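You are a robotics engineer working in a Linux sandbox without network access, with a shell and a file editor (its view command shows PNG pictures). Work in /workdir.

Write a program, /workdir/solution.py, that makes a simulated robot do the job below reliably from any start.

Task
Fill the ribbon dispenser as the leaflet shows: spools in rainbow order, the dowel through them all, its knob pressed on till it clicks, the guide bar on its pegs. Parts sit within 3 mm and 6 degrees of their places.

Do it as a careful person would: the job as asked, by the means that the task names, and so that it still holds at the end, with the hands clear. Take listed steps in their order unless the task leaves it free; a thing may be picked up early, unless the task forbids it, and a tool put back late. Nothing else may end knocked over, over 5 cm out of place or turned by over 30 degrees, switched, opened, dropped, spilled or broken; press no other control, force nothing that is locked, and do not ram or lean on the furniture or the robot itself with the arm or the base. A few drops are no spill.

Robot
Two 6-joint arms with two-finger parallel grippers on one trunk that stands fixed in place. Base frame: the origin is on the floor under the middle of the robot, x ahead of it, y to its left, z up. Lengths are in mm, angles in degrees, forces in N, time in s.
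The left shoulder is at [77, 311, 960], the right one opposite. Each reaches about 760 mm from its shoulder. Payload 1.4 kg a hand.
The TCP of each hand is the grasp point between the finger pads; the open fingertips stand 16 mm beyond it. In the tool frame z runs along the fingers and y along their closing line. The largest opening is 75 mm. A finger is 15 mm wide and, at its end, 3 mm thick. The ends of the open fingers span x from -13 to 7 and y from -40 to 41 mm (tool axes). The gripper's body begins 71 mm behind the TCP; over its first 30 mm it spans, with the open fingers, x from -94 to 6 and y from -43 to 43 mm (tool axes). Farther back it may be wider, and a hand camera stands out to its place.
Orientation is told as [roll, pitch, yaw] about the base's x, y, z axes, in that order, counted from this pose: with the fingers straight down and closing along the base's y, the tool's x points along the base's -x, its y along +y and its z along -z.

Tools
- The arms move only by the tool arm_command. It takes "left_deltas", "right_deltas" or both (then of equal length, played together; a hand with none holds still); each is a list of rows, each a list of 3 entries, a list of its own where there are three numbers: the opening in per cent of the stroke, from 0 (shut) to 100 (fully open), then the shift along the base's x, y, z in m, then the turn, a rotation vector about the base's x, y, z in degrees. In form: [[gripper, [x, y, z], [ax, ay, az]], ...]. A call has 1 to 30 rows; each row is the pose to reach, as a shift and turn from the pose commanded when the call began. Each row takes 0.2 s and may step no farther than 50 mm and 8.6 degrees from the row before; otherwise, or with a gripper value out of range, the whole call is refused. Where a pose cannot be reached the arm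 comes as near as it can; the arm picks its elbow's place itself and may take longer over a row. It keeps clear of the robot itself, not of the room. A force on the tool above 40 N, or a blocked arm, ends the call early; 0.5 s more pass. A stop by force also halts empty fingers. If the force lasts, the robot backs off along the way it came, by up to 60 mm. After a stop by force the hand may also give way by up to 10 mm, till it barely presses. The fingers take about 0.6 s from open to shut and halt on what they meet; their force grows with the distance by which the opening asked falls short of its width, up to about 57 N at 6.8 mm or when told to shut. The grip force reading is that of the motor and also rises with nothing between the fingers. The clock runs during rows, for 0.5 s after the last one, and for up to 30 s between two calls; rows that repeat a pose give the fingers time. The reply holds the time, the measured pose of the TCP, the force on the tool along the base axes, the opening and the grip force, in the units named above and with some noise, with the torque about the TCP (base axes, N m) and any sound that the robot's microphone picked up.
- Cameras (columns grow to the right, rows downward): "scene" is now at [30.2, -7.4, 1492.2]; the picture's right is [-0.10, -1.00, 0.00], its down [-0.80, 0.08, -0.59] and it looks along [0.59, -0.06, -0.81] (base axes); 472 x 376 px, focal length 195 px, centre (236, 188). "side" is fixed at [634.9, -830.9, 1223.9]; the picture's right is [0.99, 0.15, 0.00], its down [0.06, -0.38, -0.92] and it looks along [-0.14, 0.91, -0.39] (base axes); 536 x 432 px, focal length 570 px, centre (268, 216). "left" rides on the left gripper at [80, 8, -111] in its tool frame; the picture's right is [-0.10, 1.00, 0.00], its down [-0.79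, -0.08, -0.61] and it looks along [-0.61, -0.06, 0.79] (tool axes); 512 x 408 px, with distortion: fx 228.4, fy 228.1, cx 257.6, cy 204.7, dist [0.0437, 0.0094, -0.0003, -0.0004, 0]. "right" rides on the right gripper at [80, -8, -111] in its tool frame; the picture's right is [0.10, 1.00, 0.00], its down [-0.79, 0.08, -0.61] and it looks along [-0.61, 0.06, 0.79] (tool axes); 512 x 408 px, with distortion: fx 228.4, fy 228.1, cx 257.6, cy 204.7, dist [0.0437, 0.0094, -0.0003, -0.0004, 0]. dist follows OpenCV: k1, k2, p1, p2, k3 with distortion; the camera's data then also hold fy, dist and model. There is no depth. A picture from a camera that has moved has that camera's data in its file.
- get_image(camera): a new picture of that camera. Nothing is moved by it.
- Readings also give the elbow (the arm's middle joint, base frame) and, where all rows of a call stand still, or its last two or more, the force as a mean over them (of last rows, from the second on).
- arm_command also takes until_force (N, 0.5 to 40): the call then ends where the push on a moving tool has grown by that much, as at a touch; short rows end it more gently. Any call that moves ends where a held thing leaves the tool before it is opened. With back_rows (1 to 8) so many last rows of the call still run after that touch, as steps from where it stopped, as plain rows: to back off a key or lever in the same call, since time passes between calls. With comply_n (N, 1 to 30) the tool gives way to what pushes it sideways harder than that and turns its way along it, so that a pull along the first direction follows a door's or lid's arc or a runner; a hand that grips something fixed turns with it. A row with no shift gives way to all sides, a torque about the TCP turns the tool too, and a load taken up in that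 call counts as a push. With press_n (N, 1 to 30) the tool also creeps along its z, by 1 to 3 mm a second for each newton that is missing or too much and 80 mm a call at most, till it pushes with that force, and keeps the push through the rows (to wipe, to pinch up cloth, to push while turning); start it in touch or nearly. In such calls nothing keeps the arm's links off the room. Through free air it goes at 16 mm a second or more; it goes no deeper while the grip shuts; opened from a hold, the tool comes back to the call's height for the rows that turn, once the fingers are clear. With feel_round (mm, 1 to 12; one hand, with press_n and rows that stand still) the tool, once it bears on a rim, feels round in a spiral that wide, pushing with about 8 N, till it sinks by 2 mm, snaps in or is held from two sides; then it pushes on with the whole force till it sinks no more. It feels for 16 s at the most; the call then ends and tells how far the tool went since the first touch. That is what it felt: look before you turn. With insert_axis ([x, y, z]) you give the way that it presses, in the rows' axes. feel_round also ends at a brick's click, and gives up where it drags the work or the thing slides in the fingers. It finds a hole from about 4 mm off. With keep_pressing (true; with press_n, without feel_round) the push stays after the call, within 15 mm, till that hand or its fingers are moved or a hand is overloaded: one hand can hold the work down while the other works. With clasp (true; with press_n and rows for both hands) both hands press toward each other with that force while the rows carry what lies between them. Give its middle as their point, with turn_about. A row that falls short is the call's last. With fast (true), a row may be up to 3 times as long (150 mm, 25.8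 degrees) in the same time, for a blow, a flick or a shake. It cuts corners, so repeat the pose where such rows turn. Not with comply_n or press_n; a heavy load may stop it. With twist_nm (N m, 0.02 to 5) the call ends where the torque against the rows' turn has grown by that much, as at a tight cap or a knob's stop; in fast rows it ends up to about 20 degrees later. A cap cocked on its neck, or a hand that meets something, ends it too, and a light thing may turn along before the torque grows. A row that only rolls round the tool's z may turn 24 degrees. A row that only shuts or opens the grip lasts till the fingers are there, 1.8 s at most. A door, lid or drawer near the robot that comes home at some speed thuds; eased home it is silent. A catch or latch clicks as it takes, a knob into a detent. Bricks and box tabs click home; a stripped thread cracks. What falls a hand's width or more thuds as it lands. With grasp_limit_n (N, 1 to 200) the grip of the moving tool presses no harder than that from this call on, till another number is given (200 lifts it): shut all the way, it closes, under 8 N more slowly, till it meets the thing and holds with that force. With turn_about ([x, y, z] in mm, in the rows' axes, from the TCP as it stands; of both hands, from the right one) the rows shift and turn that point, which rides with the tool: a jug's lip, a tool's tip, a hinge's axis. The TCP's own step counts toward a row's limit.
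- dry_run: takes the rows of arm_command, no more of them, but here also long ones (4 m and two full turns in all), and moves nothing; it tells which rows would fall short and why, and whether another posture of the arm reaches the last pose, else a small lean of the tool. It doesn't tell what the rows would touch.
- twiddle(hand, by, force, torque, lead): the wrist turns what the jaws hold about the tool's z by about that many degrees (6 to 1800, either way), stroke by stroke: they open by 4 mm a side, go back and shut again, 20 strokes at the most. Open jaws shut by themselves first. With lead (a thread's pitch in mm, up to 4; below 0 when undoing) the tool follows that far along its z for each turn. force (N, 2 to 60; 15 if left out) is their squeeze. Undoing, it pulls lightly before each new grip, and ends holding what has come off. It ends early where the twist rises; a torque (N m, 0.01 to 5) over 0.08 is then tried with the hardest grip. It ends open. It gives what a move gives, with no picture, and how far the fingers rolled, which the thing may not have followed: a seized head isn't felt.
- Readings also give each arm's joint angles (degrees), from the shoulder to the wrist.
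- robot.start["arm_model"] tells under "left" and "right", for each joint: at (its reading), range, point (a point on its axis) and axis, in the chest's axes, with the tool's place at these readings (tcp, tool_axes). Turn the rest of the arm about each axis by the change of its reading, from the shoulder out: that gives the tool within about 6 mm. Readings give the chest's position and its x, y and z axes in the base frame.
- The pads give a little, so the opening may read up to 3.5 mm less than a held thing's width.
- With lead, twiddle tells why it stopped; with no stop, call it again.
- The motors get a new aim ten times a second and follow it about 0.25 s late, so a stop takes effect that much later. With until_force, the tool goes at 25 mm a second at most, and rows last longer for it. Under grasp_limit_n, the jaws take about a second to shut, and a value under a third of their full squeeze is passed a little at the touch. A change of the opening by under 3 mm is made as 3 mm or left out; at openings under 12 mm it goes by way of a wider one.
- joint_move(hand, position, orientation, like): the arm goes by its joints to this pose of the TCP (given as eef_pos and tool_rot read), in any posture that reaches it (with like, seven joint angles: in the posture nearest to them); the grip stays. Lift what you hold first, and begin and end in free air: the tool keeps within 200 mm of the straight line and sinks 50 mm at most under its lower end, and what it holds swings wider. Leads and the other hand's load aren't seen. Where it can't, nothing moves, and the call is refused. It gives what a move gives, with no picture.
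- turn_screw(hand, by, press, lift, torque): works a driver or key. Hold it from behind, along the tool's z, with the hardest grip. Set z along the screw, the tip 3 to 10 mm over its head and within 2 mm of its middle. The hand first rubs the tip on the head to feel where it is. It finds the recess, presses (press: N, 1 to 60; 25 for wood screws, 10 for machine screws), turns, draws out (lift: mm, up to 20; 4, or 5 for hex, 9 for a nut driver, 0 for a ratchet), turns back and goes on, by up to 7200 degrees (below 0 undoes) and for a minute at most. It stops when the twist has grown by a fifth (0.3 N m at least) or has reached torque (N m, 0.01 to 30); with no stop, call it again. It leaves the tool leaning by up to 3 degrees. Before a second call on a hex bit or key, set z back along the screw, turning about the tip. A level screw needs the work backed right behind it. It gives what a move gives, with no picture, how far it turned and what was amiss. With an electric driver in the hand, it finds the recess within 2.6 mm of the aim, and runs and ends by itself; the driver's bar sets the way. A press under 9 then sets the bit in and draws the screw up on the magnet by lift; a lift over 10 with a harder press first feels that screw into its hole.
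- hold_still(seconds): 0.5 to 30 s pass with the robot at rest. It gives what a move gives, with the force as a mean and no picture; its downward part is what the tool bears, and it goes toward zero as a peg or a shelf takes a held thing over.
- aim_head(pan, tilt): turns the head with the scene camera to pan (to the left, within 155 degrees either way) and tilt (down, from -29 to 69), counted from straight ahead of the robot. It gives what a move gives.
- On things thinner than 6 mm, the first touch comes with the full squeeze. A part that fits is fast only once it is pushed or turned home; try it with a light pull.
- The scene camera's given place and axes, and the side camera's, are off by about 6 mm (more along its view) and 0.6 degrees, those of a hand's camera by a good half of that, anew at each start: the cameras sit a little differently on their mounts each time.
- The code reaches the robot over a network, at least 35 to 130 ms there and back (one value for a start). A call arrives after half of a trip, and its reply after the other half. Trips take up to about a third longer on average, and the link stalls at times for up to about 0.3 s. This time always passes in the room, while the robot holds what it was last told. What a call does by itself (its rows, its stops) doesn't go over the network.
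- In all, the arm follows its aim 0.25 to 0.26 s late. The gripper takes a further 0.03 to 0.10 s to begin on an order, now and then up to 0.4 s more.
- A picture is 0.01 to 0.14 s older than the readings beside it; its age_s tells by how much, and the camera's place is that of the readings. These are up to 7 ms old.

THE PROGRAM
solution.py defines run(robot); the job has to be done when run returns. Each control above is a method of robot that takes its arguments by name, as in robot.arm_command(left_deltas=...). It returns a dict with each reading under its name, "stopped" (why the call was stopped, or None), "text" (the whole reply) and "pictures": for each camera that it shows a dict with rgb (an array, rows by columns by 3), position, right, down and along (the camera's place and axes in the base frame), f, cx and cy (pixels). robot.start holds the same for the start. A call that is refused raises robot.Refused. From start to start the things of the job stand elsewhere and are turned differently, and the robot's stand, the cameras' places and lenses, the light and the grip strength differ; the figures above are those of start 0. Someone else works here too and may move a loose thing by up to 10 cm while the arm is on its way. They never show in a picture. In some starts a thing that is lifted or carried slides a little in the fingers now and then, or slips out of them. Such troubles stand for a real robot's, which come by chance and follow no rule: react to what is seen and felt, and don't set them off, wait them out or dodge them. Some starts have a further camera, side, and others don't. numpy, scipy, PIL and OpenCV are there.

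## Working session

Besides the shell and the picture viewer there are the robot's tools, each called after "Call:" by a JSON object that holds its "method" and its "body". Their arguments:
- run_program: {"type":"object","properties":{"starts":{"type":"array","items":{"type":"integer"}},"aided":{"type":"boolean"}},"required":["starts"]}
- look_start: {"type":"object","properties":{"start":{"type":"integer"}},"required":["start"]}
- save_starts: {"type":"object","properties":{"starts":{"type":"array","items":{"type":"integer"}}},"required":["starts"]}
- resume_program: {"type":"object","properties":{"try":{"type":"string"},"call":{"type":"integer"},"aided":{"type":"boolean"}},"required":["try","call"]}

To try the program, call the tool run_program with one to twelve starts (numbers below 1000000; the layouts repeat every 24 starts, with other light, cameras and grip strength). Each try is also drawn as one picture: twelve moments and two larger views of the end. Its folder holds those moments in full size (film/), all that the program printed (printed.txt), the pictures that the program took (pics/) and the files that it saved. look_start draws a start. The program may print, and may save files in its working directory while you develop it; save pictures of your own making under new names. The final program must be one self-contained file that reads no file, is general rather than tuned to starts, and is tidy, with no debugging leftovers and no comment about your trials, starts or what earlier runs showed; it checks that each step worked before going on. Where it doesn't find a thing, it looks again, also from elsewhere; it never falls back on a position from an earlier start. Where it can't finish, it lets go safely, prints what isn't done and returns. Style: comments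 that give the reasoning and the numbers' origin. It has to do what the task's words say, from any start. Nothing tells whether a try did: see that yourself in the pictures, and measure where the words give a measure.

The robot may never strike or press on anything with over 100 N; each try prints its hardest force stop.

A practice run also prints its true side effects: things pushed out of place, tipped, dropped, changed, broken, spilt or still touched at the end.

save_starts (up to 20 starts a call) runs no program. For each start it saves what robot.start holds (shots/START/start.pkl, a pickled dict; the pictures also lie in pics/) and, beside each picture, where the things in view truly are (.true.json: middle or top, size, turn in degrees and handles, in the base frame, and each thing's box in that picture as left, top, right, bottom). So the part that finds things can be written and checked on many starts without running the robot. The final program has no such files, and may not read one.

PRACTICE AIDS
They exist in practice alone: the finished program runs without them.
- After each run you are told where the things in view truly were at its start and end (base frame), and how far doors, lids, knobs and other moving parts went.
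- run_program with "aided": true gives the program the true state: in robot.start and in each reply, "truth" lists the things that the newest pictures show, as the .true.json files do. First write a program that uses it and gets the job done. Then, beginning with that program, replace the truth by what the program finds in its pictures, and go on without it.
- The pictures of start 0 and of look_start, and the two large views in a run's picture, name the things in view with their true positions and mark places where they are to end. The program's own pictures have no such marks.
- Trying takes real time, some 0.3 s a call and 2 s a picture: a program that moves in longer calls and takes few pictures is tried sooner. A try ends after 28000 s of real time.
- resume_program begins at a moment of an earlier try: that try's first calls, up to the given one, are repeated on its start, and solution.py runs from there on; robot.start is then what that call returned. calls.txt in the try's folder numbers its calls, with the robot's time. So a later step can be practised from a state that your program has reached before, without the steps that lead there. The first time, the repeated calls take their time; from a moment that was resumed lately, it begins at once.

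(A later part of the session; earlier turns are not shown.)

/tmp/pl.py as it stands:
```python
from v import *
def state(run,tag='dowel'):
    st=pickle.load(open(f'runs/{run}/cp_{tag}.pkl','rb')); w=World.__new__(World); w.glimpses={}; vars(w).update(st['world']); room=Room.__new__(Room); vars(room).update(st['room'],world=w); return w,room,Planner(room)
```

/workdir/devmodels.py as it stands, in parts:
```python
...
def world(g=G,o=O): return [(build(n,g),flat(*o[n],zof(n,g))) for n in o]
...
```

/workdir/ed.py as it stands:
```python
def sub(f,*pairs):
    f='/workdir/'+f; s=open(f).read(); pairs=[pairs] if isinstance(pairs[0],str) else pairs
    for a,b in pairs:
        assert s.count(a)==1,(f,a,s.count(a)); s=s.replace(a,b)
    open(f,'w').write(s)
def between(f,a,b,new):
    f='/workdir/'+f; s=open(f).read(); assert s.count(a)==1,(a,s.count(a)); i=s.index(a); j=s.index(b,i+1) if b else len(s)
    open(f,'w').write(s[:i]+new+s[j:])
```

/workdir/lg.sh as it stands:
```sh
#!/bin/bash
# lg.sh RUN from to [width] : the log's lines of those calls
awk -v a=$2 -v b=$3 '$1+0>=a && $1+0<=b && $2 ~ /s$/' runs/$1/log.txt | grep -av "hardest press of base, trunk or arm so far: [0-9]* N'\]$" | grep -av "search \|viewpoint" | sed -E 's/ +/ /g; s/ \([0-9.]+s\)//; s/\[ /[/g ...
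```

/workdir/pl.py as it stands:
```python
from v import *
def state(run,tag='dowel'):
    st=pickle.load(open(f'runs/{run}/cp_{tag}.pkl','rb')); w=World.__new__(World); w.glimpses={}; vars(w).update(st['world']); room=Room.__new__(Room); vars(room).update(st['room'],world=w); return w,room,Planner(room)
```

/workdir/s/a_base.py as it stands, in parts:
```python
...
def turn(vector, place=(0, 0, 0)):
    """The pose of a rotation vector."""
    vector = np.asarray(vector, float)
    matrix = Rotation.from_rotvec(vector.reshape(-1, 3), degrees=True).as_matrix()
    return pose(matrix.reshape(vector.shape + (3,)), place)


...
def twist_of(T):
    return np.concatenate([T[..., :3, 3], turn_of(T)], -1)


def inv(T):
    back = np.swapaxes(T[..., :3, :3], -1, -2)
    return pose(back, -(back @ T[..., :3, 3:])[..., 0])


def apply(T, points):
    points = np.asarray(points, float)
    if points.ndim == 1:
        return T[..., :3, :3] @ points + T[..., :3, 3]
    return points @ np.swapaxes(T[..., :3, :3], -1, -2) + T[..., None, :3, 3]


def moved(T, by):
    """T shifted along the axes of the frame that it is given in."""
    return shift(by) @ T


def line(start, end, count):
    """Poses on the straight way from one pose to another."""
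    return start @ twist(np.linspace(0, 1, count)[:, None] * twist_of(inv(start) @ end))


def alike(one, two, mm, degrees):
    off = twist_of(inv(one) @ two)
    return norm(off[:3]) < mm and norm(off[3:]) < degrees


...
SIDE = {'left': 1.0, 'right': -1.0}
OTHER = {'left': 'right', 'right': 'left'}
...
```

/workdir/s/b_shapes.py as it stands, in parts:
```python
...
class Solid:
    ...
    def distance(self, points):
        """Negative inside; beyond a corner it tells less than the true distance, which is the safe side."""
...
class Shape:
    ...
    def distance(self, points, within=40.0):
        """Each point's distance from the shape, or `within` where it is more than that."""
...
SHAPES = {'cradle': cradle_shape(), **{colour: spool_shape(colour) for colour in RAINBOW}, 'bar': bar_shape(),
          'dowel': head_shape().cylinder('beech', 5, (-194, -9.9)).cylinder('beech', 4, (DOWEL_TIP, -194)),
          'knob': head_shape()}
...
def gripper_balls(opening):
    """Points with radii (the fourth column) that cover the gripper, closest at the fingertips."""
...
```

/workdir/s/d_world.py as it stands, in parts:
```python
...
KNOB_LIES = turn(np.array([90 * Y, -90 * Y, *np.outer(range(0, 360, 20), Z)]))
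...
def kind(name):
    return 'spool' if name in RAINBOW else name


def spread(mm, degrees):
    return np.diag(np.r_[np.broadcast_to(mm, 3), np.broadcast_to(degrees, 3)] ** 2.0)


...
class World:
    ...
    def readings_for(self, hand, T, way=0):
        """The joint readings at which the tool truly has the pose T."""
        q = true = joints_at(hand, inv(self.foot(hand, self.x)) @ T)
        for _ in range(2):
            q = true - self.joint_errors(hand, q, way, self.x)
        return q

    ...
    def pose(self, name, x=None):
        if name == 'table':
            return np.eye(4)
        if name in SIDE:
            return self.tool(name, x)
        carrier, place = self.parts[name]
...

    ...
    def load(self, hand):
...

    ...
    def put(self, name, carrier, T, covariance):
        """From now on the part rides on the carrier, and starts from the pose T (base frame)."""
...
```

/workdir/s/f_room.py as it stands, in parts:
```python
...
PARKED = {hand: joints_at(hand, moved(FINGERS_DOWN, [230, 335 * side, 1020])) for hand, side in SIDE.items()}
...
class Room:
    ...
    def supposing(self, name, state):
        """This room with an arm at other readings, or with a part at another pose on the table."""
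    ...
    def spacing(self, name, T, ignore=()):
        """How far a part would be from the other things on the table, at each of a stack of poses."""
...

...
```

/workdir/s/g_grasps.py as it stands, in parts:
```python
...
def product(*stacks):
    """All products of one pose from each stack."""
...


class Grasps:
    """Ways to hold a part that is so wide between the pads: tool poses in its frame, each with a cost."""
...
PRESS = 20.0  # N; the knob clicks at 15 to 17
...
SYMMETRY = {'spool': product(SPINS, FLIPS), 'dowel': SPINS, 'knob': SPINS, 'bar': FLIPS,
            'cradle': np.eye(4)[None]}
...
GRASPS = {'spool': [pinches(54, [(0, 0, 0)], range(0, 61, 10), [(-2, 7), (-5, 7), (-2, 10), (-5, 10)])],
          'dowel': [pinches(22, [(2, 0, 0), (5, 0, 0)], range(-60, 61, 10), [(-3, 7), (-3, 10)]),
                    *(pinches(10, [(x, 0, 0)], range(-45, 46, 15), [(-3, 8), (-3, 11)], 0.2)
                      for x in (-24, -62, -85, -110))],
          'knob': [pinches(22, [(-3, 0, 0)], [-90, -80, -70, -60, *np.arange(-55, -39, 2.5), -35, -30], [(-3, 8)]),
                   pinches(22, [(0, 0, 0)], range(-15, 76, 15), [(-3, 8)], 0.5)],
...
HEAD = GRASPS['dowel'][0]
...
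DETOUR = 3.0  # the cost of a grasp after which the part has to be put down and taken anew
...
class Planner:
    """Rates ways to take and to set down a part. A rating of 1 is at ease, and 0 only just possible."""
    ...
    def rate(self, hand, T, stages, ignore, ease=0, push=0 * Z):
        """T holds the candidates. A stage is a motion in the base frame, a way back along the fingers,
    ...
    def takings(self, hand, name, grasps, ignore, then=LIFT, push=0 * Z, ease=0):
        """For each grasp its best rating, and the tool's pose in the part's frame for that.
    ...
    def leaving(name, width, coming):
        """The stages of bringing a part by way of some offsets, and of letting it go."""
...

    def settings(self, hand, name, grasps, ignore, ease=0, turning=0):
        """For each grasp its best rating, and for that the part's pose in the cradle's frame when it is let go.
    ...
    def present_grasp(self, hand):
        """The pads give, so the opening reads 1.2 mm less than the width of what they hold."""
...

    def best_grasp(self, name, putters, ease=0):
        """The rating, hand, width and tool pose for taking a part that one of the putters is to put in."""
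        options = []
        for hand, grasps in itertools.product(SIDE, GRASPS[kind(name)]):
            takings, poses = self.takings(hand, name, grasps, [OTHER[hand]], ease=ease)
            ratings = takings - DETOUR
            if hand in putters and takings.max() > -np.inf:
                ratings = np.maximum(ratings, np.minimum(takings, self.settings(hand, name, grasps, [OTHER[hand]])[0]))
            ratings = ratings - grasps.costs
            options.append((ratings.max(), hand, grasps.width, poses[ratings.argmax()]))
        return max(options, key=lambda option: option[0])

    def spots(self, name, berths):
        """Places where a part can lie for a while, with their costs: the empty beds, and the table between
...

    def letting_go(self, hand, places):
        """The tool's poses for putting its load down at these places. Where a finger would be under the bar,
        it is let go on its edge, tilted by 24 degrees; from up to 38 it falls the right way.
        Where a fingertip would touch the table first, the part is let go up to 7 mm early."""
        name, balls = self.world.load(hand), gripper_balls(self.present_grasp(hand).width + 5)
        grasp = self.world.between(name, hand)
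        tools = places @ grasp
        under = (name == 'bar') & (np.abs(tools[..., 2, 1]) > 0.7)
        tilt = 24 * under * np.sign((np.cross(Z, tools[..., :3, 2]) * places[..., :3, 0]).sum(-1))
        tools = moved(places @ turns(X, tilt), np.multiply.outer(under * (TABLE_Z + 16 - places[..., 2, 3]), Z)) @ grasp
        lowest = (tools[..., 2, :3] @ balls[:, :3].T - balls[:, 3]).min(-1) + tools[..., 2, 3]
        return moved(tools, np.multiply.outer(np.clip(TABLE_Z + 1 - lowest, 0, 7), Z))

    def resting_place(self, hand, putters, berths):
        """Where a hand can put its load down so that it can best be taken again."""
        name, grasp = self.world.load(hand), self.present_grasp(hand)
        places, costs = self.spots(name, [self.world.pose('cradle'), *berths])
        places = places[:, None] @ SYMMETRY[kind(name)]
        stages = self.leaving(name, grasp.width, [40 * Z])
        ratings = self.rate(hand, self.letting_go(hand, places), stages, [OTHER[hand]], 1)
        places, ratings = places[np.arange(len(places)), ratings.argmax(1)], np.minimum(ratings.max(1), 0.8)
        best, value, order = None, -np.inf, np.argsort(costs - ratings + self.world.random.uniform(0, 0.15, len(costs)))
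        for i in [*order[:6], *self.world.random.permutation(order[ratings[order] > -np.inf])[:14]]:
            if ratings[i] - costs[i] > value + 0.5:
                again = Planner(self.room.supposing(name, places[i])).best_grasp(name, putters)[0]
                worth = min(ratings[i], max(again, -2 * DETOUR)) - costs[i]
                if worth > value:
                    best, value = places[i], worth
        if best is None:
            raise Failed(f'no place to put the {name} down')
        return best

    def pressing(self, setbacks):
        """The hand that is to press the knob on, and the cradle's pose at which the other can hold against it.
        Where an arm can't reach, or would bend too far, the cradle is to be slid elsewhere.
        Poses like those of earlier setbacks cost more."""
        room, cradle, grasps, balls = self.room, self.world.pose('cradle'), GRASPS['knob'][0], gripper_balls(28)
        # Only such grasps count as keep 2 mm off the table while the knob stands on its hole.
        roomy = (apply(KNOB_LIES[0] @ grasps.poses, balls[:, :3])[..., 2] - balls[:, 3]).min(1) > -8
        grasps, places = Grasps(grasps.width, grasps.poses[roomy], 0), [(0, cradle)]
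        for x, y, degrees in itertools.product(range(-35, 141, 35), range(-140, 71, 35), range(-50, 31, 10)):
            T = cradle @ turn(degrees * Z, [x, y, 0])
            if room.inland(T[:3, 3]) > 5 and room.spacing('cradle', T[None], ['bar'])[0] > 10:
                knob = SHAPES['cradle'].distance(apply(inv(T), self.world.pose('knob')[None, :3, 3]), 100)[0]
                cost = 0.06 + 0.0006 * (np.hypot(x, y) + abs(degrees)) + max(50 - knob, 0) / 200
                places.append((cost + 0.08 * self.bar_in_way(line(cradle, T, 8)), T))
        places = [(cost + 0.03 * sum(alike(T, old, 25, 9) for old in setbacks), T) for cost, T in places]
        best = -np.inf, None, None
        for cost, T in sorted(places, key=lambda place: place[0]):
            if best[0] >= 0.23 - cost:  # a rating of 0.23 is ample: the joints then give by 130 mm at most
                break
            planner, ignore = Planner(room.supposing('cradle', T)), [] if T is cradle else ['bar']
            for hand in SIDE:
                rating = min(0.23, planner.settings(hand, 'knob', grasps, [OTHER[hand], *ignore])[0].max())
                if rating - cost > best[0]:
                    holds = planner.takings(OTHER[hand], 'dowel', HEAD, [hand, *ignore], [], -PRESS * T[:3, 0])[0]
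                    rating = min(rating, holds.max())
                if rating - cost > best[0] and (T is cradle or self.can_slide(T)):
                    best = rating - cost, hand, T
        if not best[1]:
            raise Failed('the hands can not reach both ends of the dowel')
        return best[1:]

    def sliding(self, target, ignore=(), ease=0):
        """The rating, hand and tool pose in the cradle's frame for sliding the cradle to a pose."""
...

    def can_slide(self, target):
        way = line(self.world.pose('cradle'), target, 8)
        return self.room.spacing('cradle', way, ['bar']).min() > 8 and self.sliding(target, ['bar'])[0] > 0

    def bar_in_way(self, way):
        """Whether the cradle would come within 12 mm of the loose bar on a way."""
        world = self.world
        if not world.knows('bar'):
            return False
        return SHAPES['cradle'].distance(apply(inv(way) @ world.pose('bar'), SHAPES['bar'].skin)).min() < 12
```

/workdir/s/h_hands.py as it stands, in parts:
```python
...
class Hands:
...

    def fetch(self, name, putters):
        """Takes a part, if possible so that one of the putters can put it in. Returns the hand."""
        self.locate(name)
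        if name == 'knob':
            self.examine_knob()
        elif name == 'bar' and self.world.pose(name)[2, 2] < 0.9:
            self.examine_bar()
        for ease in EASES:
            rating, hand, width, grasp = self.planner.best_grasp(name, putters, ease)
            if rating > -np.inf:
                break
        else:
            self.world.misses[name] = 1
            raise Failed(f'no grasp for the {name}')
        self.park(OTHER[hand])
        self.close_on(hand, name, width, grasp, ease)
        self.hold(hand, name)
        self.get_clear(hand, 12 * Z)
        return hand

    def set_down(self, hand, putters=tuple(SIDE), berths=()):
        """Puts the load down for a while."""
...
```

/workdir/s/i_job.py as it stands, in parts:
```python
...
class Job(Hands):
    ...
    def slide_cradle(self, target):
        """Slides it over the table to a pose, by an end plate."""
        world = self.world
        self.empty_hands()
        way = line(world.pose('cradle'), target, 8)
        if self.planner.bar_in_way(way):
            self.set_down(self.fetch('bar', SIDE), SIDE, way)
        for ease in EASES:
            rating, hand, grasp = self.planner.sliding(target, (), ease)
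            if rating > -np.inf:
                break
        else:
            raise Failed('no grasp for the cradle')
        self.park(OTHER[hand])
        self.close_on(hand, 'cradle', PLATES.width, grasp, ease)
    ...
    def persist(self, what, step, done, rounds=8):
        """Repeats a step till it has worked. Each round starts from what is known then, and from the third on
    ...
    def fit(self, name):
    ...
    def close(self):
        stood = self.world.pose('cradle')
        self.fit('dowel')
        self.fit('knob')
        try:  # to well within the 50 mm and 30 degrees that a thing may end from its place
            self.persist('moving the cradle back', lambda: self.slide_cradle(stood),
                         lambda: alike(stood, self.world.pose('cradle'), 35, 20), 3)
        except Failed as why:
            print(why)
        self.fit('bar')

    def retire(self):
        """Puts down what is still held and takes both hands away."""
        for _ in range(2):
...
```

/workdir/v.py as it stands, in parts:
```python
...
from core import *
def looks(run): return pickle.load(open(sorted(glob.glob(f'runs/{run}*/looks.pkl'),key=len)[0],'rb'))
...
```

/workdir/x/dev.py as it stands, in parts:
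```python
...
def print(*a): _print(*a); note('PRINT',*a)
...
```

View /workdir/runs/025_start123/film.png

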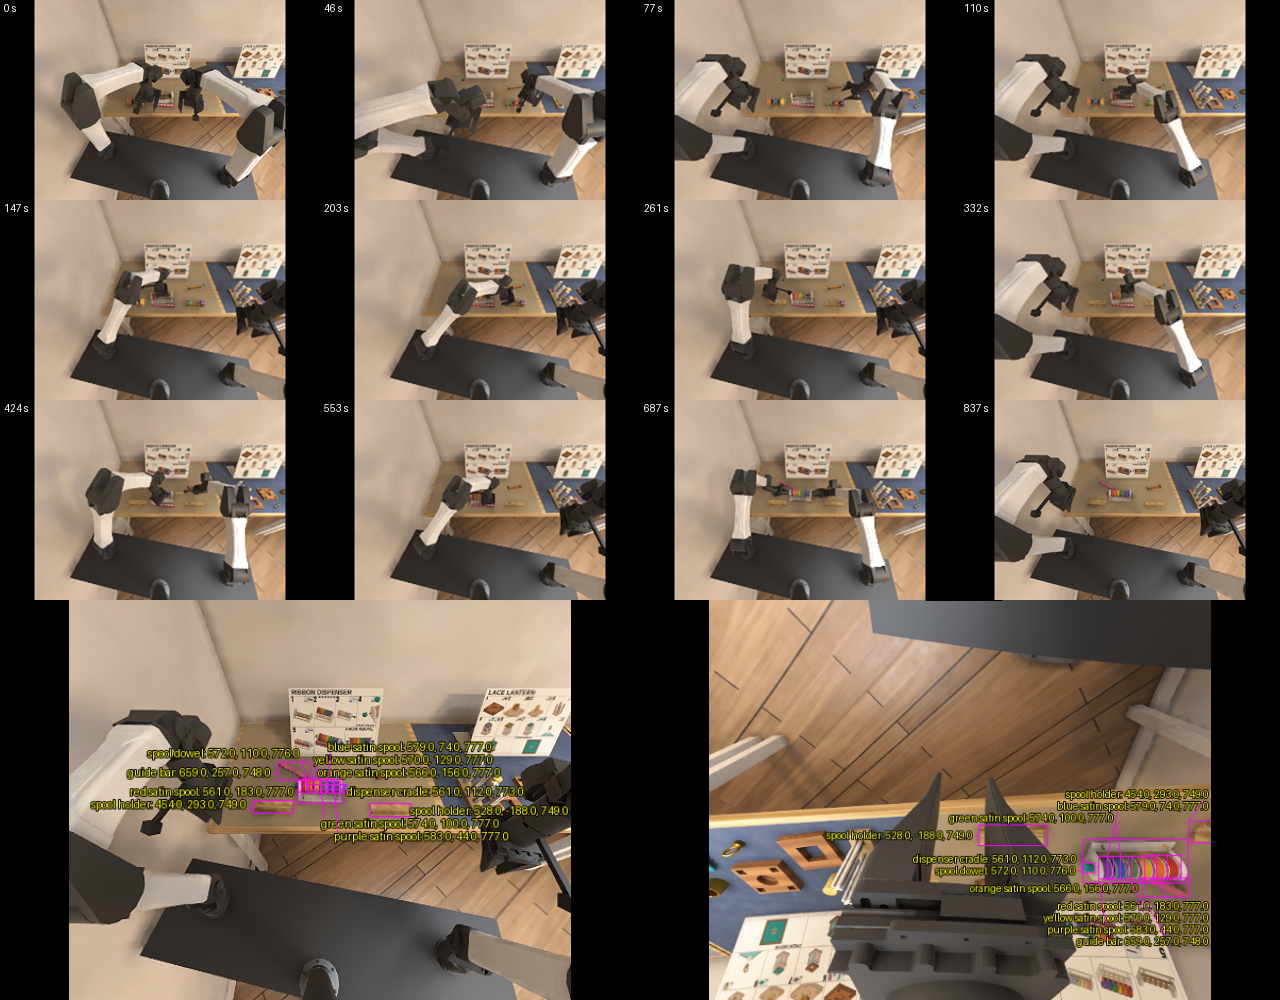

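```bash
cd /workdir; export OMP_NUM_THREADS=1; ./lg.sh 025_start123 213 226 200; grep -n "LIES" s/b_shapes.py s/d_world.py | head; cat > /tmp/q.py <<'E'
from pl import *
w,room,P=state('025_start123','knob')
print(twist_of(w.pose('bar')), w.pose('bar')[:3,:3], twist_of(w.pose('cradle')))
for ease in (0,2,5):
  for hand in SIDE:
    for i,g in enumerate(GRASPS['bar']):
        t,_=P.takings(hand,'bar',g,[OTHER[hand]],ease=ease); print(ease,hand,i,t.max())
w,room,P=state('025_start123','dowel')
print(twist_of(w.pose('bar')), twist_of(w.pose('cradle')))
E
python3 - < /tmp/q.py; python3 v.py 025_start123 67,68,69,91 2 1 && echo ok
```

```text
213 553s slide l err [-0.1 -0. 0.6] 0.2° F [-0.4 -0.3 0.7]
214 553s look#66 l ('bar',) cra 0.91/110, bar 0.78/238
215 557s slide l err [-1. 0.8 -0.2] 0.3° F [0.5 -0.1 0.1]
216 558s set_grip l 0 -> 15.3
217 560s set_down left
218 560s look#67 l ('bar',) cra 0.86/146, bar 0.95/174
218 560s park right
220 570s look#68 l ('bar',) bar 0.97/177, kno 0.92/25
221 573s slide l err [-0.7 0.5 -0.6] 0.2° F [-1.2 -0.8 0.2]
222 575s slide l err [-0.8 -0.1 -0.6] 0.2° F [-0.1 -0.2 -1.1]
222 575s let_go left 23.3
223 576s set_grip l 23.3 -> 23.4
225 579s look#69 l ('bar',) bar 0.93/139, kno 0.93/14
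225 579s park right
225 579s close_on left cradle 60 0
225 579s approach left cradle
s/d_world.py:5:LIES = {'cradle': [((0, 0, 0), 0, 0.05, 0.02, range(0, 360, 30), 18)],
s/d_world.py:14:KNOB_LIES = turn(np.array([90 * Y, -90 * Y, *np.outer(range(0, 360, 20), Z)]))
s/d_world.py:379:        mm, degrees = LIES[kind(name)][lie][2:4]
s/d_world.py:415:            rotation, height, _, _, headings, degrees = LIES[kind(name)][lie]
s/d_world.py:535:                if self.discover(picture, name, range(len(LIES[kind(name)]) if name in wanted else 1)):
[661.55 254.43 748.   -79.08 -51.06  51.14] [[ 0.41 -0.   -0.91]
 [ 0.91 -0.    0.41]
 [-0.   -1.    0.  ]] [562.56 110.22 740.    -0.    -0.01 -81.07]
0 left 0 -inf
0 left 1 -inf
0 left 2 -inf
0 right 0 -inf
0 right 1 -inf
0 right 2 -inf
2 left 0 -inf
2 left 1 -inf
2 left 2 -inf
2 right 0 -inf
2 right 1 -inf
2 right 2 -inf
5 left 0 -inf
5 left 1 -inf
5 left 2 -inf
5 right 0 -inf
5 right 1 -inf
5 right 2 -inf
[469.91  68.72 750.12   0.06   0.09  96.25] [538.01  97.32 739.98  -0.    -0.   -71.67]
ok
```

View /workdir/pics/g.png

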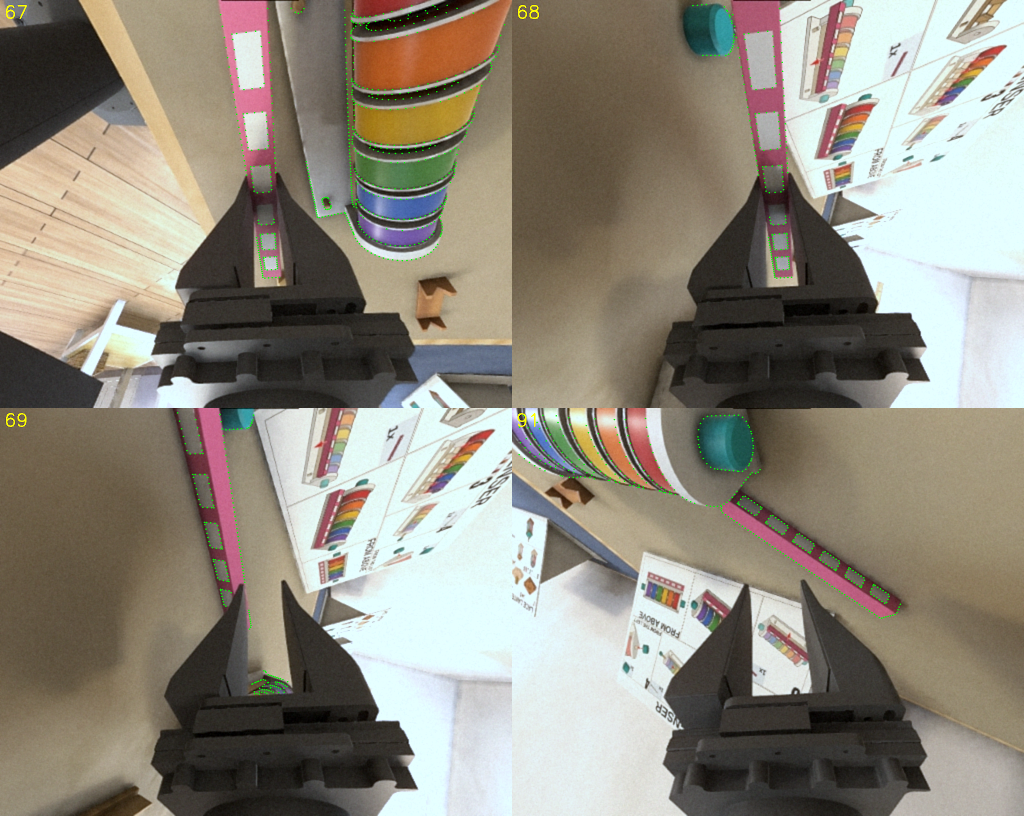

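```bash
cd /workdir; sed -n 1,16p s/d_world.py; grep -a "fetch bar\|set_down" runs/025_*/log.txt | cut -c1-100 | head -60
```

```text
# ---------------------------------------------------------------------------------------- world

# The ways in which a part can lie: a turn from its own frame, its middle's height over the table,
# how unsure that height and its tilt are, the headings worth trying, and how far each may be off.
LIES = {'cradle': [((0, 0, 0), 0, 0.05, 0.02, range(0, 360, 30), 18)],
        'spool': [((0, 0, 0), 34, 0.7, 0.7, range(0, 180, 30), 18), ((0, 0, 0), 29, 4, 3, range(0, 180, 30), 18),
                  ((0, 90, 0), 11.1, 2, 3, [0], 0.1)],
        'bar': [((0, 0, 0), 10, 0.2, 0.2, [0], 3), ((90, 0, 0), 8, 0.5, 0.5, [0, 180], 3),
                ((180, 0, 0), 10, 0.2, 0.2, [0], 3)],
        'dowel': [((0, 0, 0), 19, 1.5, 0.5, range(0, 360, 15), 9), ((0, -2, 0), 11, 1.5, 1, range(0, 360, 15), 9)],
        'knob': [((0, 90, 0), 10, 0.3, 0.2, [0], 0.1), ((0, -90, 0), 10, 0.3, 0.2, [0], 0.1),
                 ((0, 0, 0), 11, 0.5, 0.2, range(0, 360, 45), 27)]}
# The knob's lies in finer steps; the first, on its hole, is how it is delivered.
KNOB_LIES = turn(np.array([90 * Y, -90 * Y, *np.outer(range(0, 360, 20), Z)]))
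# The paint that gives a part away, and the least and most of it (mm2) that one view shows.
MARKS = {'cradle': ('white', 1200, 22000), 'bar': ('pink', 600, 7000), 'dowel': ('teal', 120, 900),
runs/025_start110/log.txt:225   549s fetch bar
runs/025_start112/log.txt:202   500s fetch bar
runs/025_start112/log.txt:210   550s set_down left
runs/025_start112/log.txt:287   726s fetch bar
runs/025_start113/log.txt:195   466s fetch bar
runs/025_start113/log.txt:203   516s set_down left
runs/025_start113/log.txt:290   712s fetch bar
runs/025_start114/log.txt:214   478s fetch bar
runs/025_start114/log.txt:222   528s set_down left
runs/025_start114/log.txt:305   712s fetch bar
runs/025_start115/log.txt:248   595s fetch bar
runs/025_start116/log.txt:204   510s fetch bar
runs/025_start119/log.txt:207   536s fetch bar
runs/025_start119/log.txt:215   570s set_down left
runs/025_start119/log.txt:309   783s fetch bar
runs/025_start121/log.txt:248   637s fetch bar
runs/025_start122/log.txt:203   555s fetch bar
runs/025_start122/log.txt:214   586s set_down left
runs/025_start122/log.txt:297   763s fetch bar
runs/025_start123/log.txt:208   523s fetch bar
runs/025_start123/log.txt:217   560s set_down left
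runs/025_start123/log.txt:283   707s fetch bar
runs/025_start123/log.txt:290   721s fetch bar
runs/025_start123/log.txt:297   740s fetch bar
runs/025_start123/log.txt:302   754s fetch bar
runs/025_start123/log.txt:307   769s fetch bar
runs/025_start123/log.txt:312   785s fetch bar
runs/025_start123/log.txt:319   804s fetch bar
runs/025_start123/log.txt:327   825s fetch bar
runs/025_start124/log.txt:106   276s set_down left
runs/025_start124/log.txt:204   511s fetch bar
runs/025_start124/log.txt:213   546s set_down left
runs/025_start124/log.txt:291   720s fetch bar
runs/025_start125/log.txt:231   575s fetch bar
```

```bash
cd /workdir; export OMP_NUM_THREADS=1; cat mkcp.py | head -30; cat v.py | head -20; cat > /tmp/q.py <<'E'
from pl import *
for run in ['025_start123','025_start112','025_start113','025_start114','025_start119','025_start122','025_start124','025_start110','025_start115','025_start116','025_start121','025_start125']:
    w,room,P=state(run,'dowel')
    c=w.pose('cradle'); gap=SHAPES['cradle'].distance(apply(inv(c)@w.pose('bar'),SHAPES['bar'].skin)).min()
    grasps,balls=GRASPS['knob'][0],gripper_balls(28)
    roomy = (apply(KNOB_LIES[0] @ grasps.poses, balls[:, :3])[..., 2] - balls[:, 3]).min(1) > -8
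    grasps=Grasps(22,grasps.poses[roomy],0)
    r=[(h[0],round(P.settings(h,'knob',grasps,[OTHER[h]])[0].max(),2),round(P.takings(OTHER[h],'dowel',HEAD,[h],[],-PRESS*c[:3,0])[0].max(),2)) for h in ['left']]
    w2,_,_=state(run,'knob'); w3,_,_=state(run,'end')
    print(run,'gap',round(gap,1),r,'cradle',np.round(twist_of(c)[[0,1,5]]),'->',np.round(twist_of(inv(c)@w2.pose('cradle'))[[0,1,5]]),'bar',np.round(w.pose('bar')[:3,3]),np.round(w2.pose('bar')[:3,3]),round(w2.pose('bar')[2,2],1),flush=True)
E
python3 - < /tmp/q.py
```

```text
"""mkcp.py RUN LOOK : a checkpoint at a logged look -> /tmp/cp.pkl"""
from v import *
d=glob.glob(f'runs/{sys.argv[1]}*/')[0]; L=looks(sys.argv[1])[int(sys.argv[2])]; n=L['n']; st=pickle.load(open(d+'cp_end.pkl','rb'))
st['world']=L['after']; st['n']=n
if 'rig' in L: st['rig'].update(L['rig']); st['job'].update(L['job'])
else:
    for m in pickle.load(open(d+'moves.pkl','rb')):
        if m['n']<=n: st['rig']['aim'][m['hand']]=tool_at(m['hand'],m['cmd'])
    for k,f,kw,r in pickle.load(open(d+'log.pkl','rb')):
        for h in SIDE:
            if k<=n and h+'_deltas' in kw: st['rig']['grip'][h]=kw[h+'_deltas'][-1][0]*0.75
    st['rig']['adrift']=dict.fromkeys(SIDE,0)
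pickle.dump(st,open('/tmp/cp.pkl','wb')); print(n,st['rig']['grip'])
"""v.py run look,look,... [cols] [scale] : overlays of the logged looks"""
from core import *
def looks(run): return pickle.load(open(sorted(glob.glob(f'runs/{run}*/looks.pkl'),key=len)[0],'rb'))
def load(L,when='after'):
    w=World.__new__(World); w.glimpses={}; vars(w).update(copy.deepcopy(L[when]))
    p=Picture(L['hand'],dict(rgb=cv2.imdecode(L['png'],1),f=1,cx=0,cy=0)); p.matrix,p.dist=L['matrix'],L['dist']
    return w,p
def overlay(L,S=2,when='after'):
    w,p=load(L,when); w.develop(p); return draw(w,p,S,False)
if __name__=='__main__':
    LL=looks(sys.argv[1]); ims=[]
    for k in sys.argv[2].split(','):
        raw=k.endswith('r'); k=int(k.rstrip('r'))
        im=cv2.resize(cv2.imdecode(LL[k]['png'],1)[...,::-1],None,fx=2,fy=2,interpolation=cv2.INTER_CUBIC) if raw else overlay(LL[k])
        if len(sys.argv)>5:
            x,y,s=map(int,sys.argv[5].split(',')); im=cv2.resize(im[2*y:2*y+int(1.6*s),2*x:2*x+2*s],(1024,816),interpolation=cv2.INTER_CUBIC)
        im=np.ascontiguousarray(im); cv2.putText(im,str(k),(8,36),0,1.2,(0,255,255),2); ims.append(im)
    mont(ims,'pics/g.png',int(sys.argv[3]) if len(sys.argv)>3 else 2,float(sys.argv[4]) if len(sys.argv)>4 else 1.5)
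025_start123 gap 1.6 [('l', np.float64(-inf), np.float64(0.25))] cradle [538.  97. -72.] -> [-5. 27. -9.] bar [470.  69. 750.] [662. 254. 748.] 0.0
025_start112 gap 4.2 [('l', np.float64(-inf), np.float64(-inf))] cradle [374. 400. -22.] -> [  -2. -101.  -30.] bar [305. 360. 750.] [417. 483. 750.] 1.0
025_start113 gap 40.0 [('l', np.float64(0.03), np.float64(-inf))] cradle [399. 389. -24.] -> [ 28.   5. -50.] bar [377. 289. 750.] [577. 338. 750.] 1.0
025_start114 gap 8.8 [('l', np.float64(-inf), np.float64(-inf))] cradle [405. 460. -27.] -> [ -1. -62. -29.] bar [247. 436. 750.] [444. 542. 750.] 1.0
025_start119 gap 7.2 [('l', np.float64(0.43), np.float64(0.03))] cradle [395. 376. -43.] -> [ -5. -33. -18.] bar [384. 290. 750.] [550. 417. 750.] 1.0
025_start122 gap 10.6 [('l', np.float64(-inf), np.float64(0.05))] cradle [357. 353. -31.] -> [ -5.   3. -29.] bar [391. 235. 750.] [397. 506. 750.] 1.0
025_start124 gap 9.1 [('l', np.float64(0.43), np.float64(0.05))] cradle [421. 370. -47.] -> [ -5. -31. -19.] bar [389. 298. 750.] [468. 523. 750.] 1.0
025_start110 gap 40.0 [('l', np.float64(-inf), np.float64(0.18))] cradle [501.  77. -56.] -> [ -4.   3. -19.] bar [394.  36. 750.] [395.  35. 750.] 1.0
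025_start115 gap 40.0 [('l', np.float64(0.41), np.float64(0.13))] cradle [523. 149. -90.] -> [-2.  0.  9.] bar [423. 152. 750.] [425. 148. 750.] 1.0
025_start116 gap 30.8 [('l', np.float64(0.2), np.float64(0.26))] cradle [477.  78. -68.] -> [-5.  1.  1.] bar [376.  97. 750.] [376.  98. 750.] 1.0
025_start121 gap 19.7 [('l', np.float64(-inf), np.float64(0.13))] cradle [487. 179. -87.] -> [-1. 29.  9.] bar [416. 112. 750.] [417. 110. 750.] 1.0
025_start125 gap 40.0 [('l', np.float64(-inf), np.float64(0.18))] cradle [513. 141. -64.] -> [ -3.   2. -19.] bar [419.  96. 750.] [418.  96. 750.] 1.0
```

```bash
cd /workdir; export OMP_NUM_THREADS=1; cat > /tmp/q.py <<'E'
from pl import *
w0,room,P=state('025_start123','dowel')
w,p=load(looks('025_start123')[67]); room.world=w; P=Planner(room)
c=w.pose('cradle'); berths=list(line(c,c@turn(-10*Z,[0,35,0]),8))
print(np.round(room.ground[ConvexHull(room.ground).vertices]))
t=time.time()
places,costs=P.spots('bar',[c,*berths]); print(len(places),time.time()-t)
up=places[:,2,2]>0.9; print('upright',up.sum()); 
grasp=P.present_grasp('left'); print(twist_of(grasp.poses[0]))
pl=places[:,None]@SYMMETRY['bar']
r=P.rate('left',P.letting_go('left',pl),P.leaving('bar',grasp.width,[40*Z]),['right'],1).max(1)
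print('feasible',(r>-np.inf).sum(),'upright',((r>-np.inf)&up).sum())
for T,cc,rr in zip(places[up],costs[up],r[up]): print(np.round(twist_of(T)[[0,1,5]]),round(cc,2),round(rr,2))
E
python3 - < /tmp/q.py
```

```text
[[ 779. -286.]
 [ 745.  321.]
 [ 472.  360.]
 [ 419.  354.]
 [ 419.  353.]
 [ 422.  331.]
 [ 471.  -25.]
 [ 503. -208.]
 [ 513. -266.]
 [ 759. -294.]]
444 1.8595786094665527
upright 147
[   4.28    0.03    9.73 -179.81   -0.05    7.92]
feasible 1 upright 0
[ 627. -135.  -72.] 0.41 -inf
[673. 270. 158.] 0.11 -inf
[702. 169. 119.] 0.1 -inf
[ 603. -160.  119.] 0.31 -inf
[672. -88.  56.] 0.31 -inf
[ 658.  184. -102.] 0.51 -inf
[631. 279. 145.] 0.14 -inf
[594. 296. -39.] 0.22 -inf
[760. 174. -87.] 0.1 -inf
[732.  58. 108.] 0.1 -inf
[611. 278. 175.] 0.4 -inf
[ 687.  -67. -135.] 0.13 -inf
[647. 202. -83.] 0.1 -inf
[693. 225. 119.] 0.1 -inf
[733. -59. -80.] 0.44 -inf
[ 707.   59. -113.] 0.12 -inf
[577. 301. 144.] 0.3 -inf
[ 677.  -45. -109.] 0.28 -inf
[ 651. -101.   73.] 0.22 -inf
[636. 271. -50.] 0.15 -inf
[718. -30. 117.] 0.1 -inf
[ 595. -150.  -89.] 0.22 -inf
[ 644. -132.   63.] 0.24 -inf
[ 633. -192.  -52.] 0.13 -inf
[695. 198.  99.] 0.1 -inf
[ 610. -132. -101.] 0.47 -inf
[ 710.    8. -124.] 0.12 -inf
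[ 687.  -26. -114.] 0.16 -inf
[ 690.  108. -112.] 0.29 -inf
[673. 165.  81.] 0.11 -inf
[ 670.  -55. -160.] 0.11 -inf
[669. 214. -78.] 0.1 -inf
[ 630. -140.  -81.] 0.23 -inf
[726.  78.  74.] 0.1 -inf
[ 704.   -6. -124.] 0.1 -inf
[670. 252. -72.] 0.1 -inf
[ 663. -139.  -80.] 0.48 -inf
[693.  61.  74.] 0.18 -inf
[657. 233.  92.] 0.1 -inf
[640. 230. 110.] 0.17 -inf
[606. 297. -35.] 0.16 -inf
[ 705.  195. -103.] 0.31 -inf
[ 660.  -54. -143.] 0.2 -inf
[709.  11.  95.] 0.12 -inf
[623. 301. -19.] 0.12 -inf
[ 643. -231.  145.] 0.59 -inf
[700.  51.  94.] 0.1 -inf
[719. 122.  65.] 0.1 -inf
[686. -86. 176.] 0.34 -inf
[ 624. -153.   68.] 0.21 -inf
[732.  -3.  73.] 0.24 -inf
[699.  95.  91.] 0.1 -inf
[676. 272. 137.] 0.1 -inf
[669. 121.  84.] 0.2 -inf
[671. 239.  88.] 0.1 -inf
[ 644. -193.  118.] 0.1 -inf
[ 592. -187.  -68.] 0.61 -inf
[670. 247. -56.] 0.1 -inf
[671. 239. 128.] 0.1 -inf
[ 679.   -7. -120.] 0.33 -inf
[ 617. -142.   66.] 0.45 -inf
[700.  -9. 128.] 0.49 -inf
[728.  54.  73.] 0.1 -inf
[ 601. -162.  -97.] 0.27 -inf
[611. -80. 179.] 0.32 -inf
[629. 219. -72.] 0.51 -inf
[698. 238. 119.] 0.1 -inf
[712. -23.  60.] 0.17 -inf
[625. 274. 131.] 0.19 -inf
[ 647. -186.  -59.] 0.1 -inf
[ 678. -230.  -49.] 0.22 -inf
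[684. -76. 165.] 0.47 -inf
[732. 138. -70.] 0.1 -inf
[ 714.  -42. -126.] 0.44 -inf
[637. 264. 156.] 0.39 -inf
[721. 149. -66.] 0.1 -inf
[ 701.  -19. -122.] 0.1 -inf
[717.  45. 107.] 0.1 -inf
[650.  69. -85.] 0.49 -inf
[703. 112. -62.] 0.1 -inf
[683.  15.  84.] 0.11 -inf
[ 611. -167.  125.] 0.45 -inf
[698. -23.  75.] 0.46 -inf
[730.  96. -99.] 0.1 -inf
[768. -99.  90.] 0.4 -inf
[ 587.  295. -178.] 0.42 -inf
[ 617. -155.  -71.] 0.1 -inf
[730.  44.  87.] 0.1 -inf
[ 659. -113. -143.] 0.36 -inf
[685. 262. -35.] 0.1 -inf
[647. 270. -38.] 0.11 -inf
[601. 291. 137.] 0.29 -inf
[ 594. -124.  -38.] 0.61 -inf
[ 665. -105. -110.] 0.43 -inf
[720.  22.  65.] 0.1 -inf
[685. 205. 107.] 0.1 -inf
[679.  47. -75.] 0.1 -inf
[698.  18. 126.] 0.32 -inf
[ 642.  -59. -129.] 0.42 -inf
[ 648. -118. -154.] 0.46 -inf
[687.  92. 116.] 0.1 -inf
[670. 239. 147.] 0.3 -inf
[726. 103. -77.] 0.1 -inf
[625. -58.   8.] 0.6 -inf
[715. 176.  72.] 0.1 -inf
[677. 210. 108.] 0.1 -inf
[651. -61.  73.] 0.39 -inf
[690.  99. -62.] 0.1 -inf
[ 678.  -42. -139.] 0.14 -inf
[699.  26. -72.] 0.1 -inf
[718.  77. -95.] 0.1 -inf
[623. 258. -51.] 0.43 -inf
[634. 248. 107.] 0.16 -inf
[671. 132. 122.] 0.48 -inf
[ 731.   83. -107.] 0.1 -inf
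[590. 319. 163.] 0.16 -inf
[660. 127.  82.] 0.55 -inf
[733. -10. -90.] 0.3 -inf
[682. 173. 137.] 0.62 -inf
[ 597.  311. -176.] 0.13 -inf
[660. 159. -74.] 0.1 -inf
[668. 132. 110.] 0.12 -inf
[644. -86.  -7.] 0.55 -inf
[ 644. -127.   96.] 0.58 -inf
[673. 236.  87.] 0.1 -inf
[585. 304.  21.] 0.42 -inf
[673. 288. 143.] 0.1 -inf
[659. 113.  98.] 0.1 -inf
[644. 140.  94.] 0.36 -inf
[ 683.    6. -122.] 0.51 -inf
[ 664. -111. -101.] 0.52 -inf
[ 627. -192.  128.] 0.24 -inf
[650. -74.  80.] 0.46 -inf
[713. 171. -93.] 0.1 -inf
[692. 190. 142.] 0.31 -inf
[624. 302. 167.] 0.36 -inf
[ 670. -271.  -11.] 0.48 -inf
[ 679.  103. -109.] 0.6 -inf
[ 601. -131.  -44.] 0.58 -inf
[ 723.   29. -115.] 0.1 -inf
[662. -46.  14.] 0.29 -inf
[689. 183. 122.] 0.1 -inf
[717. -42. 104.] 0.48 -inf
[624. 303. 158.] 0.1 -inf
[ 651. -125. -150.] 0.59 -inf
[736. 166. 100.] 0.1 -inf
[601. 284. 169.] 0.29 -inf
```

```bash
cd /workdir; export OMP_NUM_THREADS=1; cat > /tmp/e.py <<'E'
from ed import *
g='s/g_grasps.py'
sub(g, '''    def best_grasp(self, name, putters, ease=0):
        """The rating, hand, width and tool pose for taking a part that one of the putters is to put in."""
''','''    def best_grasp(self, name, putters, ease=0, berths=()):
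        """The rating, hand, width and tool pose for taking a part that one of the putters is to put in,
        or else out of the way of the cradle's `berths`."""
''')
sub(g, '''                ratings = np.maximum(ratings, np.minimum(takings, self.settings(hand, name, grasps, [OTHER[hand]])[0]))
''','''                puttings = (self.restings(hand, name, grasps, berths) if len(berths) else
                            self.settings(hand, name, grasps, [OTHER[hand]])[0])
                ratings = np.maximum(ratings, np.minimum(takings, puttings))
''')
sub(g, '''    def letting_go(self, hand, places):
''','''    def restings(self, hand, name, grasps, berths):
        """For each grasp its rating for putting the part down as it lies, at the third best of the places."""
        places, costs = self.spots(name, berths)
        same = places[:, 2, :3] @ self.world.pose(name)[2, :3] > 0.9
        T = product(places[same], SYMMETRY[kind(name)]) @ grasps.poses[:, None]
        ratings = self.rate(hand, T, self.leaving(name, grasps.width, [40 * Z]), [OTHER[hand]])
        ratings = ratings - costs[same].repeat(len(SYMMETRY[kind(name)]))
        return np.sort(np.pad(ratings, [(0, 0), (3, 0)], constant_values=-np.inf))[:, -3]

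    def letting_go(self, hand, places):
''')
sub(g, '''        """Where a hand can put its load down so that it can best be taken again."""
''','''        """Where a hand can put its load down so that it can best be taken again. To make way for the
        cradle's `berths`, only such a place will do from which it can."""
''')
sub(g, '''                worth = min(ratings[i], max(again, -2 * DETOUR)) - costs[i]
''','''                worth = min(ratings[i], again if len(berths) else max(again, -2 * DETOUR)) - costs[i]
''')
sub(g, '''        grasps, places = Grasps(grasps.width, grasps.poses[roomy], 0), [(0, cradle)]
''','''        grasps, places = Grasps(grasps.width, grasps.poses[roomy], 0), [(0, cradle, [])]
''')
sub(g, '''                places.append((cost + 0.08 * self.bar_in_way(line(cradle, T, 8)), T))
        places = [(cost + 0.03 * sum(alike(T, old, 25, 9) for old in setbacks), T) for cost, T in places]
        best = -np.inf, None, None
        for cost, T in sorted(places, key=lambda place: place[0]):
''','''                cleared = ['bar'] * self.bar_in_way(line(cradle, T, 8))
                places.append((cost + 0.08 * len(cleared), T, cleared))
        places = [(cost + 0.04 * sum(alike(T, old, 25, 9) for old in setbacks), T, gone) for cost, T, gone in places]
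        best = -np.inf, None, None
        for cost, T, ignore in sorted(places, key=lambda place: place[0]):
''')
sub(g, '''            planner, ignore = Planner(room.supposing('cradle', T)), [] if T is cradle else ['bar']
''','''            planner = Planner(room.supposing('cradle', T))
''')
sub(g, "self.can_slide(T)):", "self.can_slide(T, ignore)):")
sub(g, '''    def can_slide(self, target):
        way = line(self.world.pose('cradle'), target, 8)
        return self.room.spacing('cradle', way, ['bar']).min() > 8 and self.sliding(target, ['bar'])[0] > 0
''','''    def can_slide(self, target, ignore):
        way = line(self.world.pose('cradle'), target, 8)
        return self.room.spacing('cradle', way[1:], ['bar']).min() > 8 and self.sliding(target, ignore)[0] > 0
''')
sub(g, '''        """Whether the cradle would come within 12 mm of the loose bar on a way."""
''','''        """Whether the cradle would draw nearer to the loose bar on a way, and leave no 10 mm for a finger."""
''')
sub(g, '''        return SHAPES['cradle'].distance(apply(inv(way) @ world.pose('bar'), SHAPES['bar'].skin)).min() < 12
''','''        gaps = SHAPES['cradle'].distance(apply(inv(way) @ world.pose('bar'), SHAPES['bar'].skin)).min(1)
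        return bool(gaps.min() < min(gaps[0] - 0.5, 10))
''')
h='s/h_hands.py'
sub(h, '''    def fetch(self, name, putters):
        """Takes a part, if possible so that one of the putters can put it in. Returns the hand."""
''','''    def fetch(self, name, putters, berths=()):
        """Takes a part, if possible so that one of the putters can put it in, or else out of the way of the
        cradle's `berths`. Returns the hand."""
''')
sub(h, "self.planner.best_grasp(name, putters, ease)", "self.planner.best_grasp(name, putters, ease, berths)")
j='s/i_job.py'
sub(j, "self.set_down(self.fetch('bar', SIDE), SIDE, way)", "self.set_down(self.fetch('bar', SIDE, way), SIDE, way)")
sub(j, '''        stood = self.world.pose('cradle')
        self.fit('dowel')
        self.fit('knob')
        try:  # to well within the 50 mm and 30 degrees that a thing may end from its place
            self.persist('moving the cradle back', lambda: self.slide_cradle(stood),
                         lambda: alike(stood, self.world.pose('cradle'), 35, 20), 3)
''','''        stood = self.world.pose('cradle')

        def move_back():
            """Not quite all the way, as the bar may lie close beside the old place."""
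            way = line(self.world.pose('cradle'), stood, 21)
            self.slide_cradle(next(T for T in way if alike(stood, T, 20, 12)))

        self.fit('dowel')
        self.fit('knob')
        try:  # to well within the 50 mm and 30 degrees that a thing may end from its place
            self.persist('moving the cradle back', move_back, lambda: alike(stood, self.world.pose('cradle'), 35, 20), 3)
''')
E
python3 - < /tmp/e.py; awk 'length>120' s/*.py; cat > /tmp/q.py <<'E'
from pl import *
for run in sys.argv[1:]:
    w,room,P=state(run,'dowel'); c=w.pose('cradle'); t=time.time()
    h,T=P.pressing([]); way=line(c,T,8); s=f'{run} {h} {np.round(twist_of(inv(c)@T))[[0,1,5]]} {time.time()-t:.0f}s'
    if P.bar_in_way(way):
        t=time.time(); r,hand,width,g=P.best_grasp('bar',SIDE,0,way); s+=f' bar {hand} {r:.2f} {time.time()-t:.0f}s'
        w.q[OTHER[hand]]=PARKED[OTHER[hand]]
        w.q[hand]=w.readings_for(hand,moved(w.pose('bar')@g,45*Z)); w.opening[hand]=14.8; w.put('bar',hand,moved(w.pose('bar'),45*Z),spread(1,1))
        for k in range(2):
            t=time.time()
            try: pl=P.resting_place(hand,SIDE,way); s+=f' -> {np.round(twist_of(pl)[[0,1,5]])} up {pl[2,2]:.0f} {time.time()-t:.0f}s'
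            except Failed as e: s+=' '+str(e)
    print(s,flush=True)
E
cp /tmp/q.py /tmp/q1.py; (python3 - 025_start123 025_start112 025_start113 025_start114 025_start115 025_start116 < /tmp/q1.py > /tmp/o1.txt 2>&1 &); timeout 550 python3 - 025_start119 025_start122 025_start124 025_start110 025_start121 025_start125 < /tmp/q1.py; sleep 45; cat /tmp/o1.txt
```

```text
            self.persist('moving the cradle back', move_back, lambda: alike(stood, self.world.pose('cradle'), 35, 20), 3)
025_start119 left [  0. -35. -20.] 15s bar left 0.54 20s -> [511. 422. -56.] up 1 4s -> [439. 466. -50.] up 1 3s
025_start122 left [  0.   0. -30.] 21s bar left 0.54 26s -> [180. 612. -12.] up 1 4s -> [222. 594. -23.] up 1 4s
025_start124 left [ -0. -35. -20.] 25s bar left 0.54 20s -> [496. 442. 139.] up 1 4s -> [469. 499. -55.] up 1 4s
025_start110 left [  0.   0. -20.] 6s
025_start121 left [ 0. 35. 10.] 6s
025_start125 left [  0.   0. -20.] 5s
025_start123 left [  0.  35. -10.] 5s
025_start112 left [  -0. -105.  -30.] 23s bar left 0.54 7s -> [375. 505. 158.] up 1 4s -> [466. 470. 160.] up 1 4s
025_start113 left [ 35.   0. -50.] 28s bar left 0.35 4s -> [612. 393. 154.] up 1 3s -> [575. 433. 149.] up 1 3s
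025_start114 left [  0. -70. -30.] 44s bar left 0.54 6s -> [475. 512. -35.] up 1 4s -> [476. 520. 157.] up 1 4s
025_start115 left [ 0.  0. 10.] 7s
025_start116 left [0. 0. 0.] 4s
```

```bash
cd /workdir; export OMP_NUM_THREADS=1; cat > /tmp/e.py <<'E'
from ed import *
sub('s/i_job.py', """            self.persist('moving the cradle back', move_back, lambda: alike(stood, self.world.pose('cradle'), 35, 20), 3)
""","""            self.persist('moving the cradle back', move_back,
                         lambda: alike(stood, self.world.pose('cradle'), 35, 20), 3)
""")
E
python3 - < /tmp/e.py; sed -i 's/if P.bar_in_way(way):/if 1:/' /tmp/q1.py; (python3 - 025_start123 025_start110 025_start115 < /tmp/q1.py > /tmp/o1.txt 2>&1 &); timeout 550 python3 - 025_start121 025_start125 025_start116 < /tmp/q1.py; sleep 15; cat /tmp/o1.txt; ls runs/025_start121/film | tail -4
```

```text
025_start121 left [ 0. 35. 10.] 7s bar left 0.54 10s -> [391.  91. -89.] up 1 3s -> [577. 326. 113.] up 1 3s
025_start125 left [  0.   0. -20.] 5s bar left 0.54 16s -> [396.  95.  97.] up 1 4s -> [415.  40.  90.] up 1 4s
025_start116 left [0. 0. 0.] 4s bar left 0.54 15s -> [374.  78. 115.] up 1 4s -> [357.  75.  93.] up 1 4s
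025_start123 left [  0.  35. -10.] 7s bar left 0.54 7s -> [609. 310. 149.] up 1 3s -> [ 599.  305. -178.] up 1 3s
025_start110 left [  0.   0. -20.] 5s bar left 0.54 18s -> [401.  36. 111.] up 1 3s -> [366.  90. 112.] up 1 3s
025_start115 left [ 0.  0. 10.] 5s bar left 0.54 15s -> [388. 137. 125.] up 1 4s -> [384. 153. 122.] up 1 4s
08_382s.png
09_483s.png
10_598s.png
11_706s.png
```

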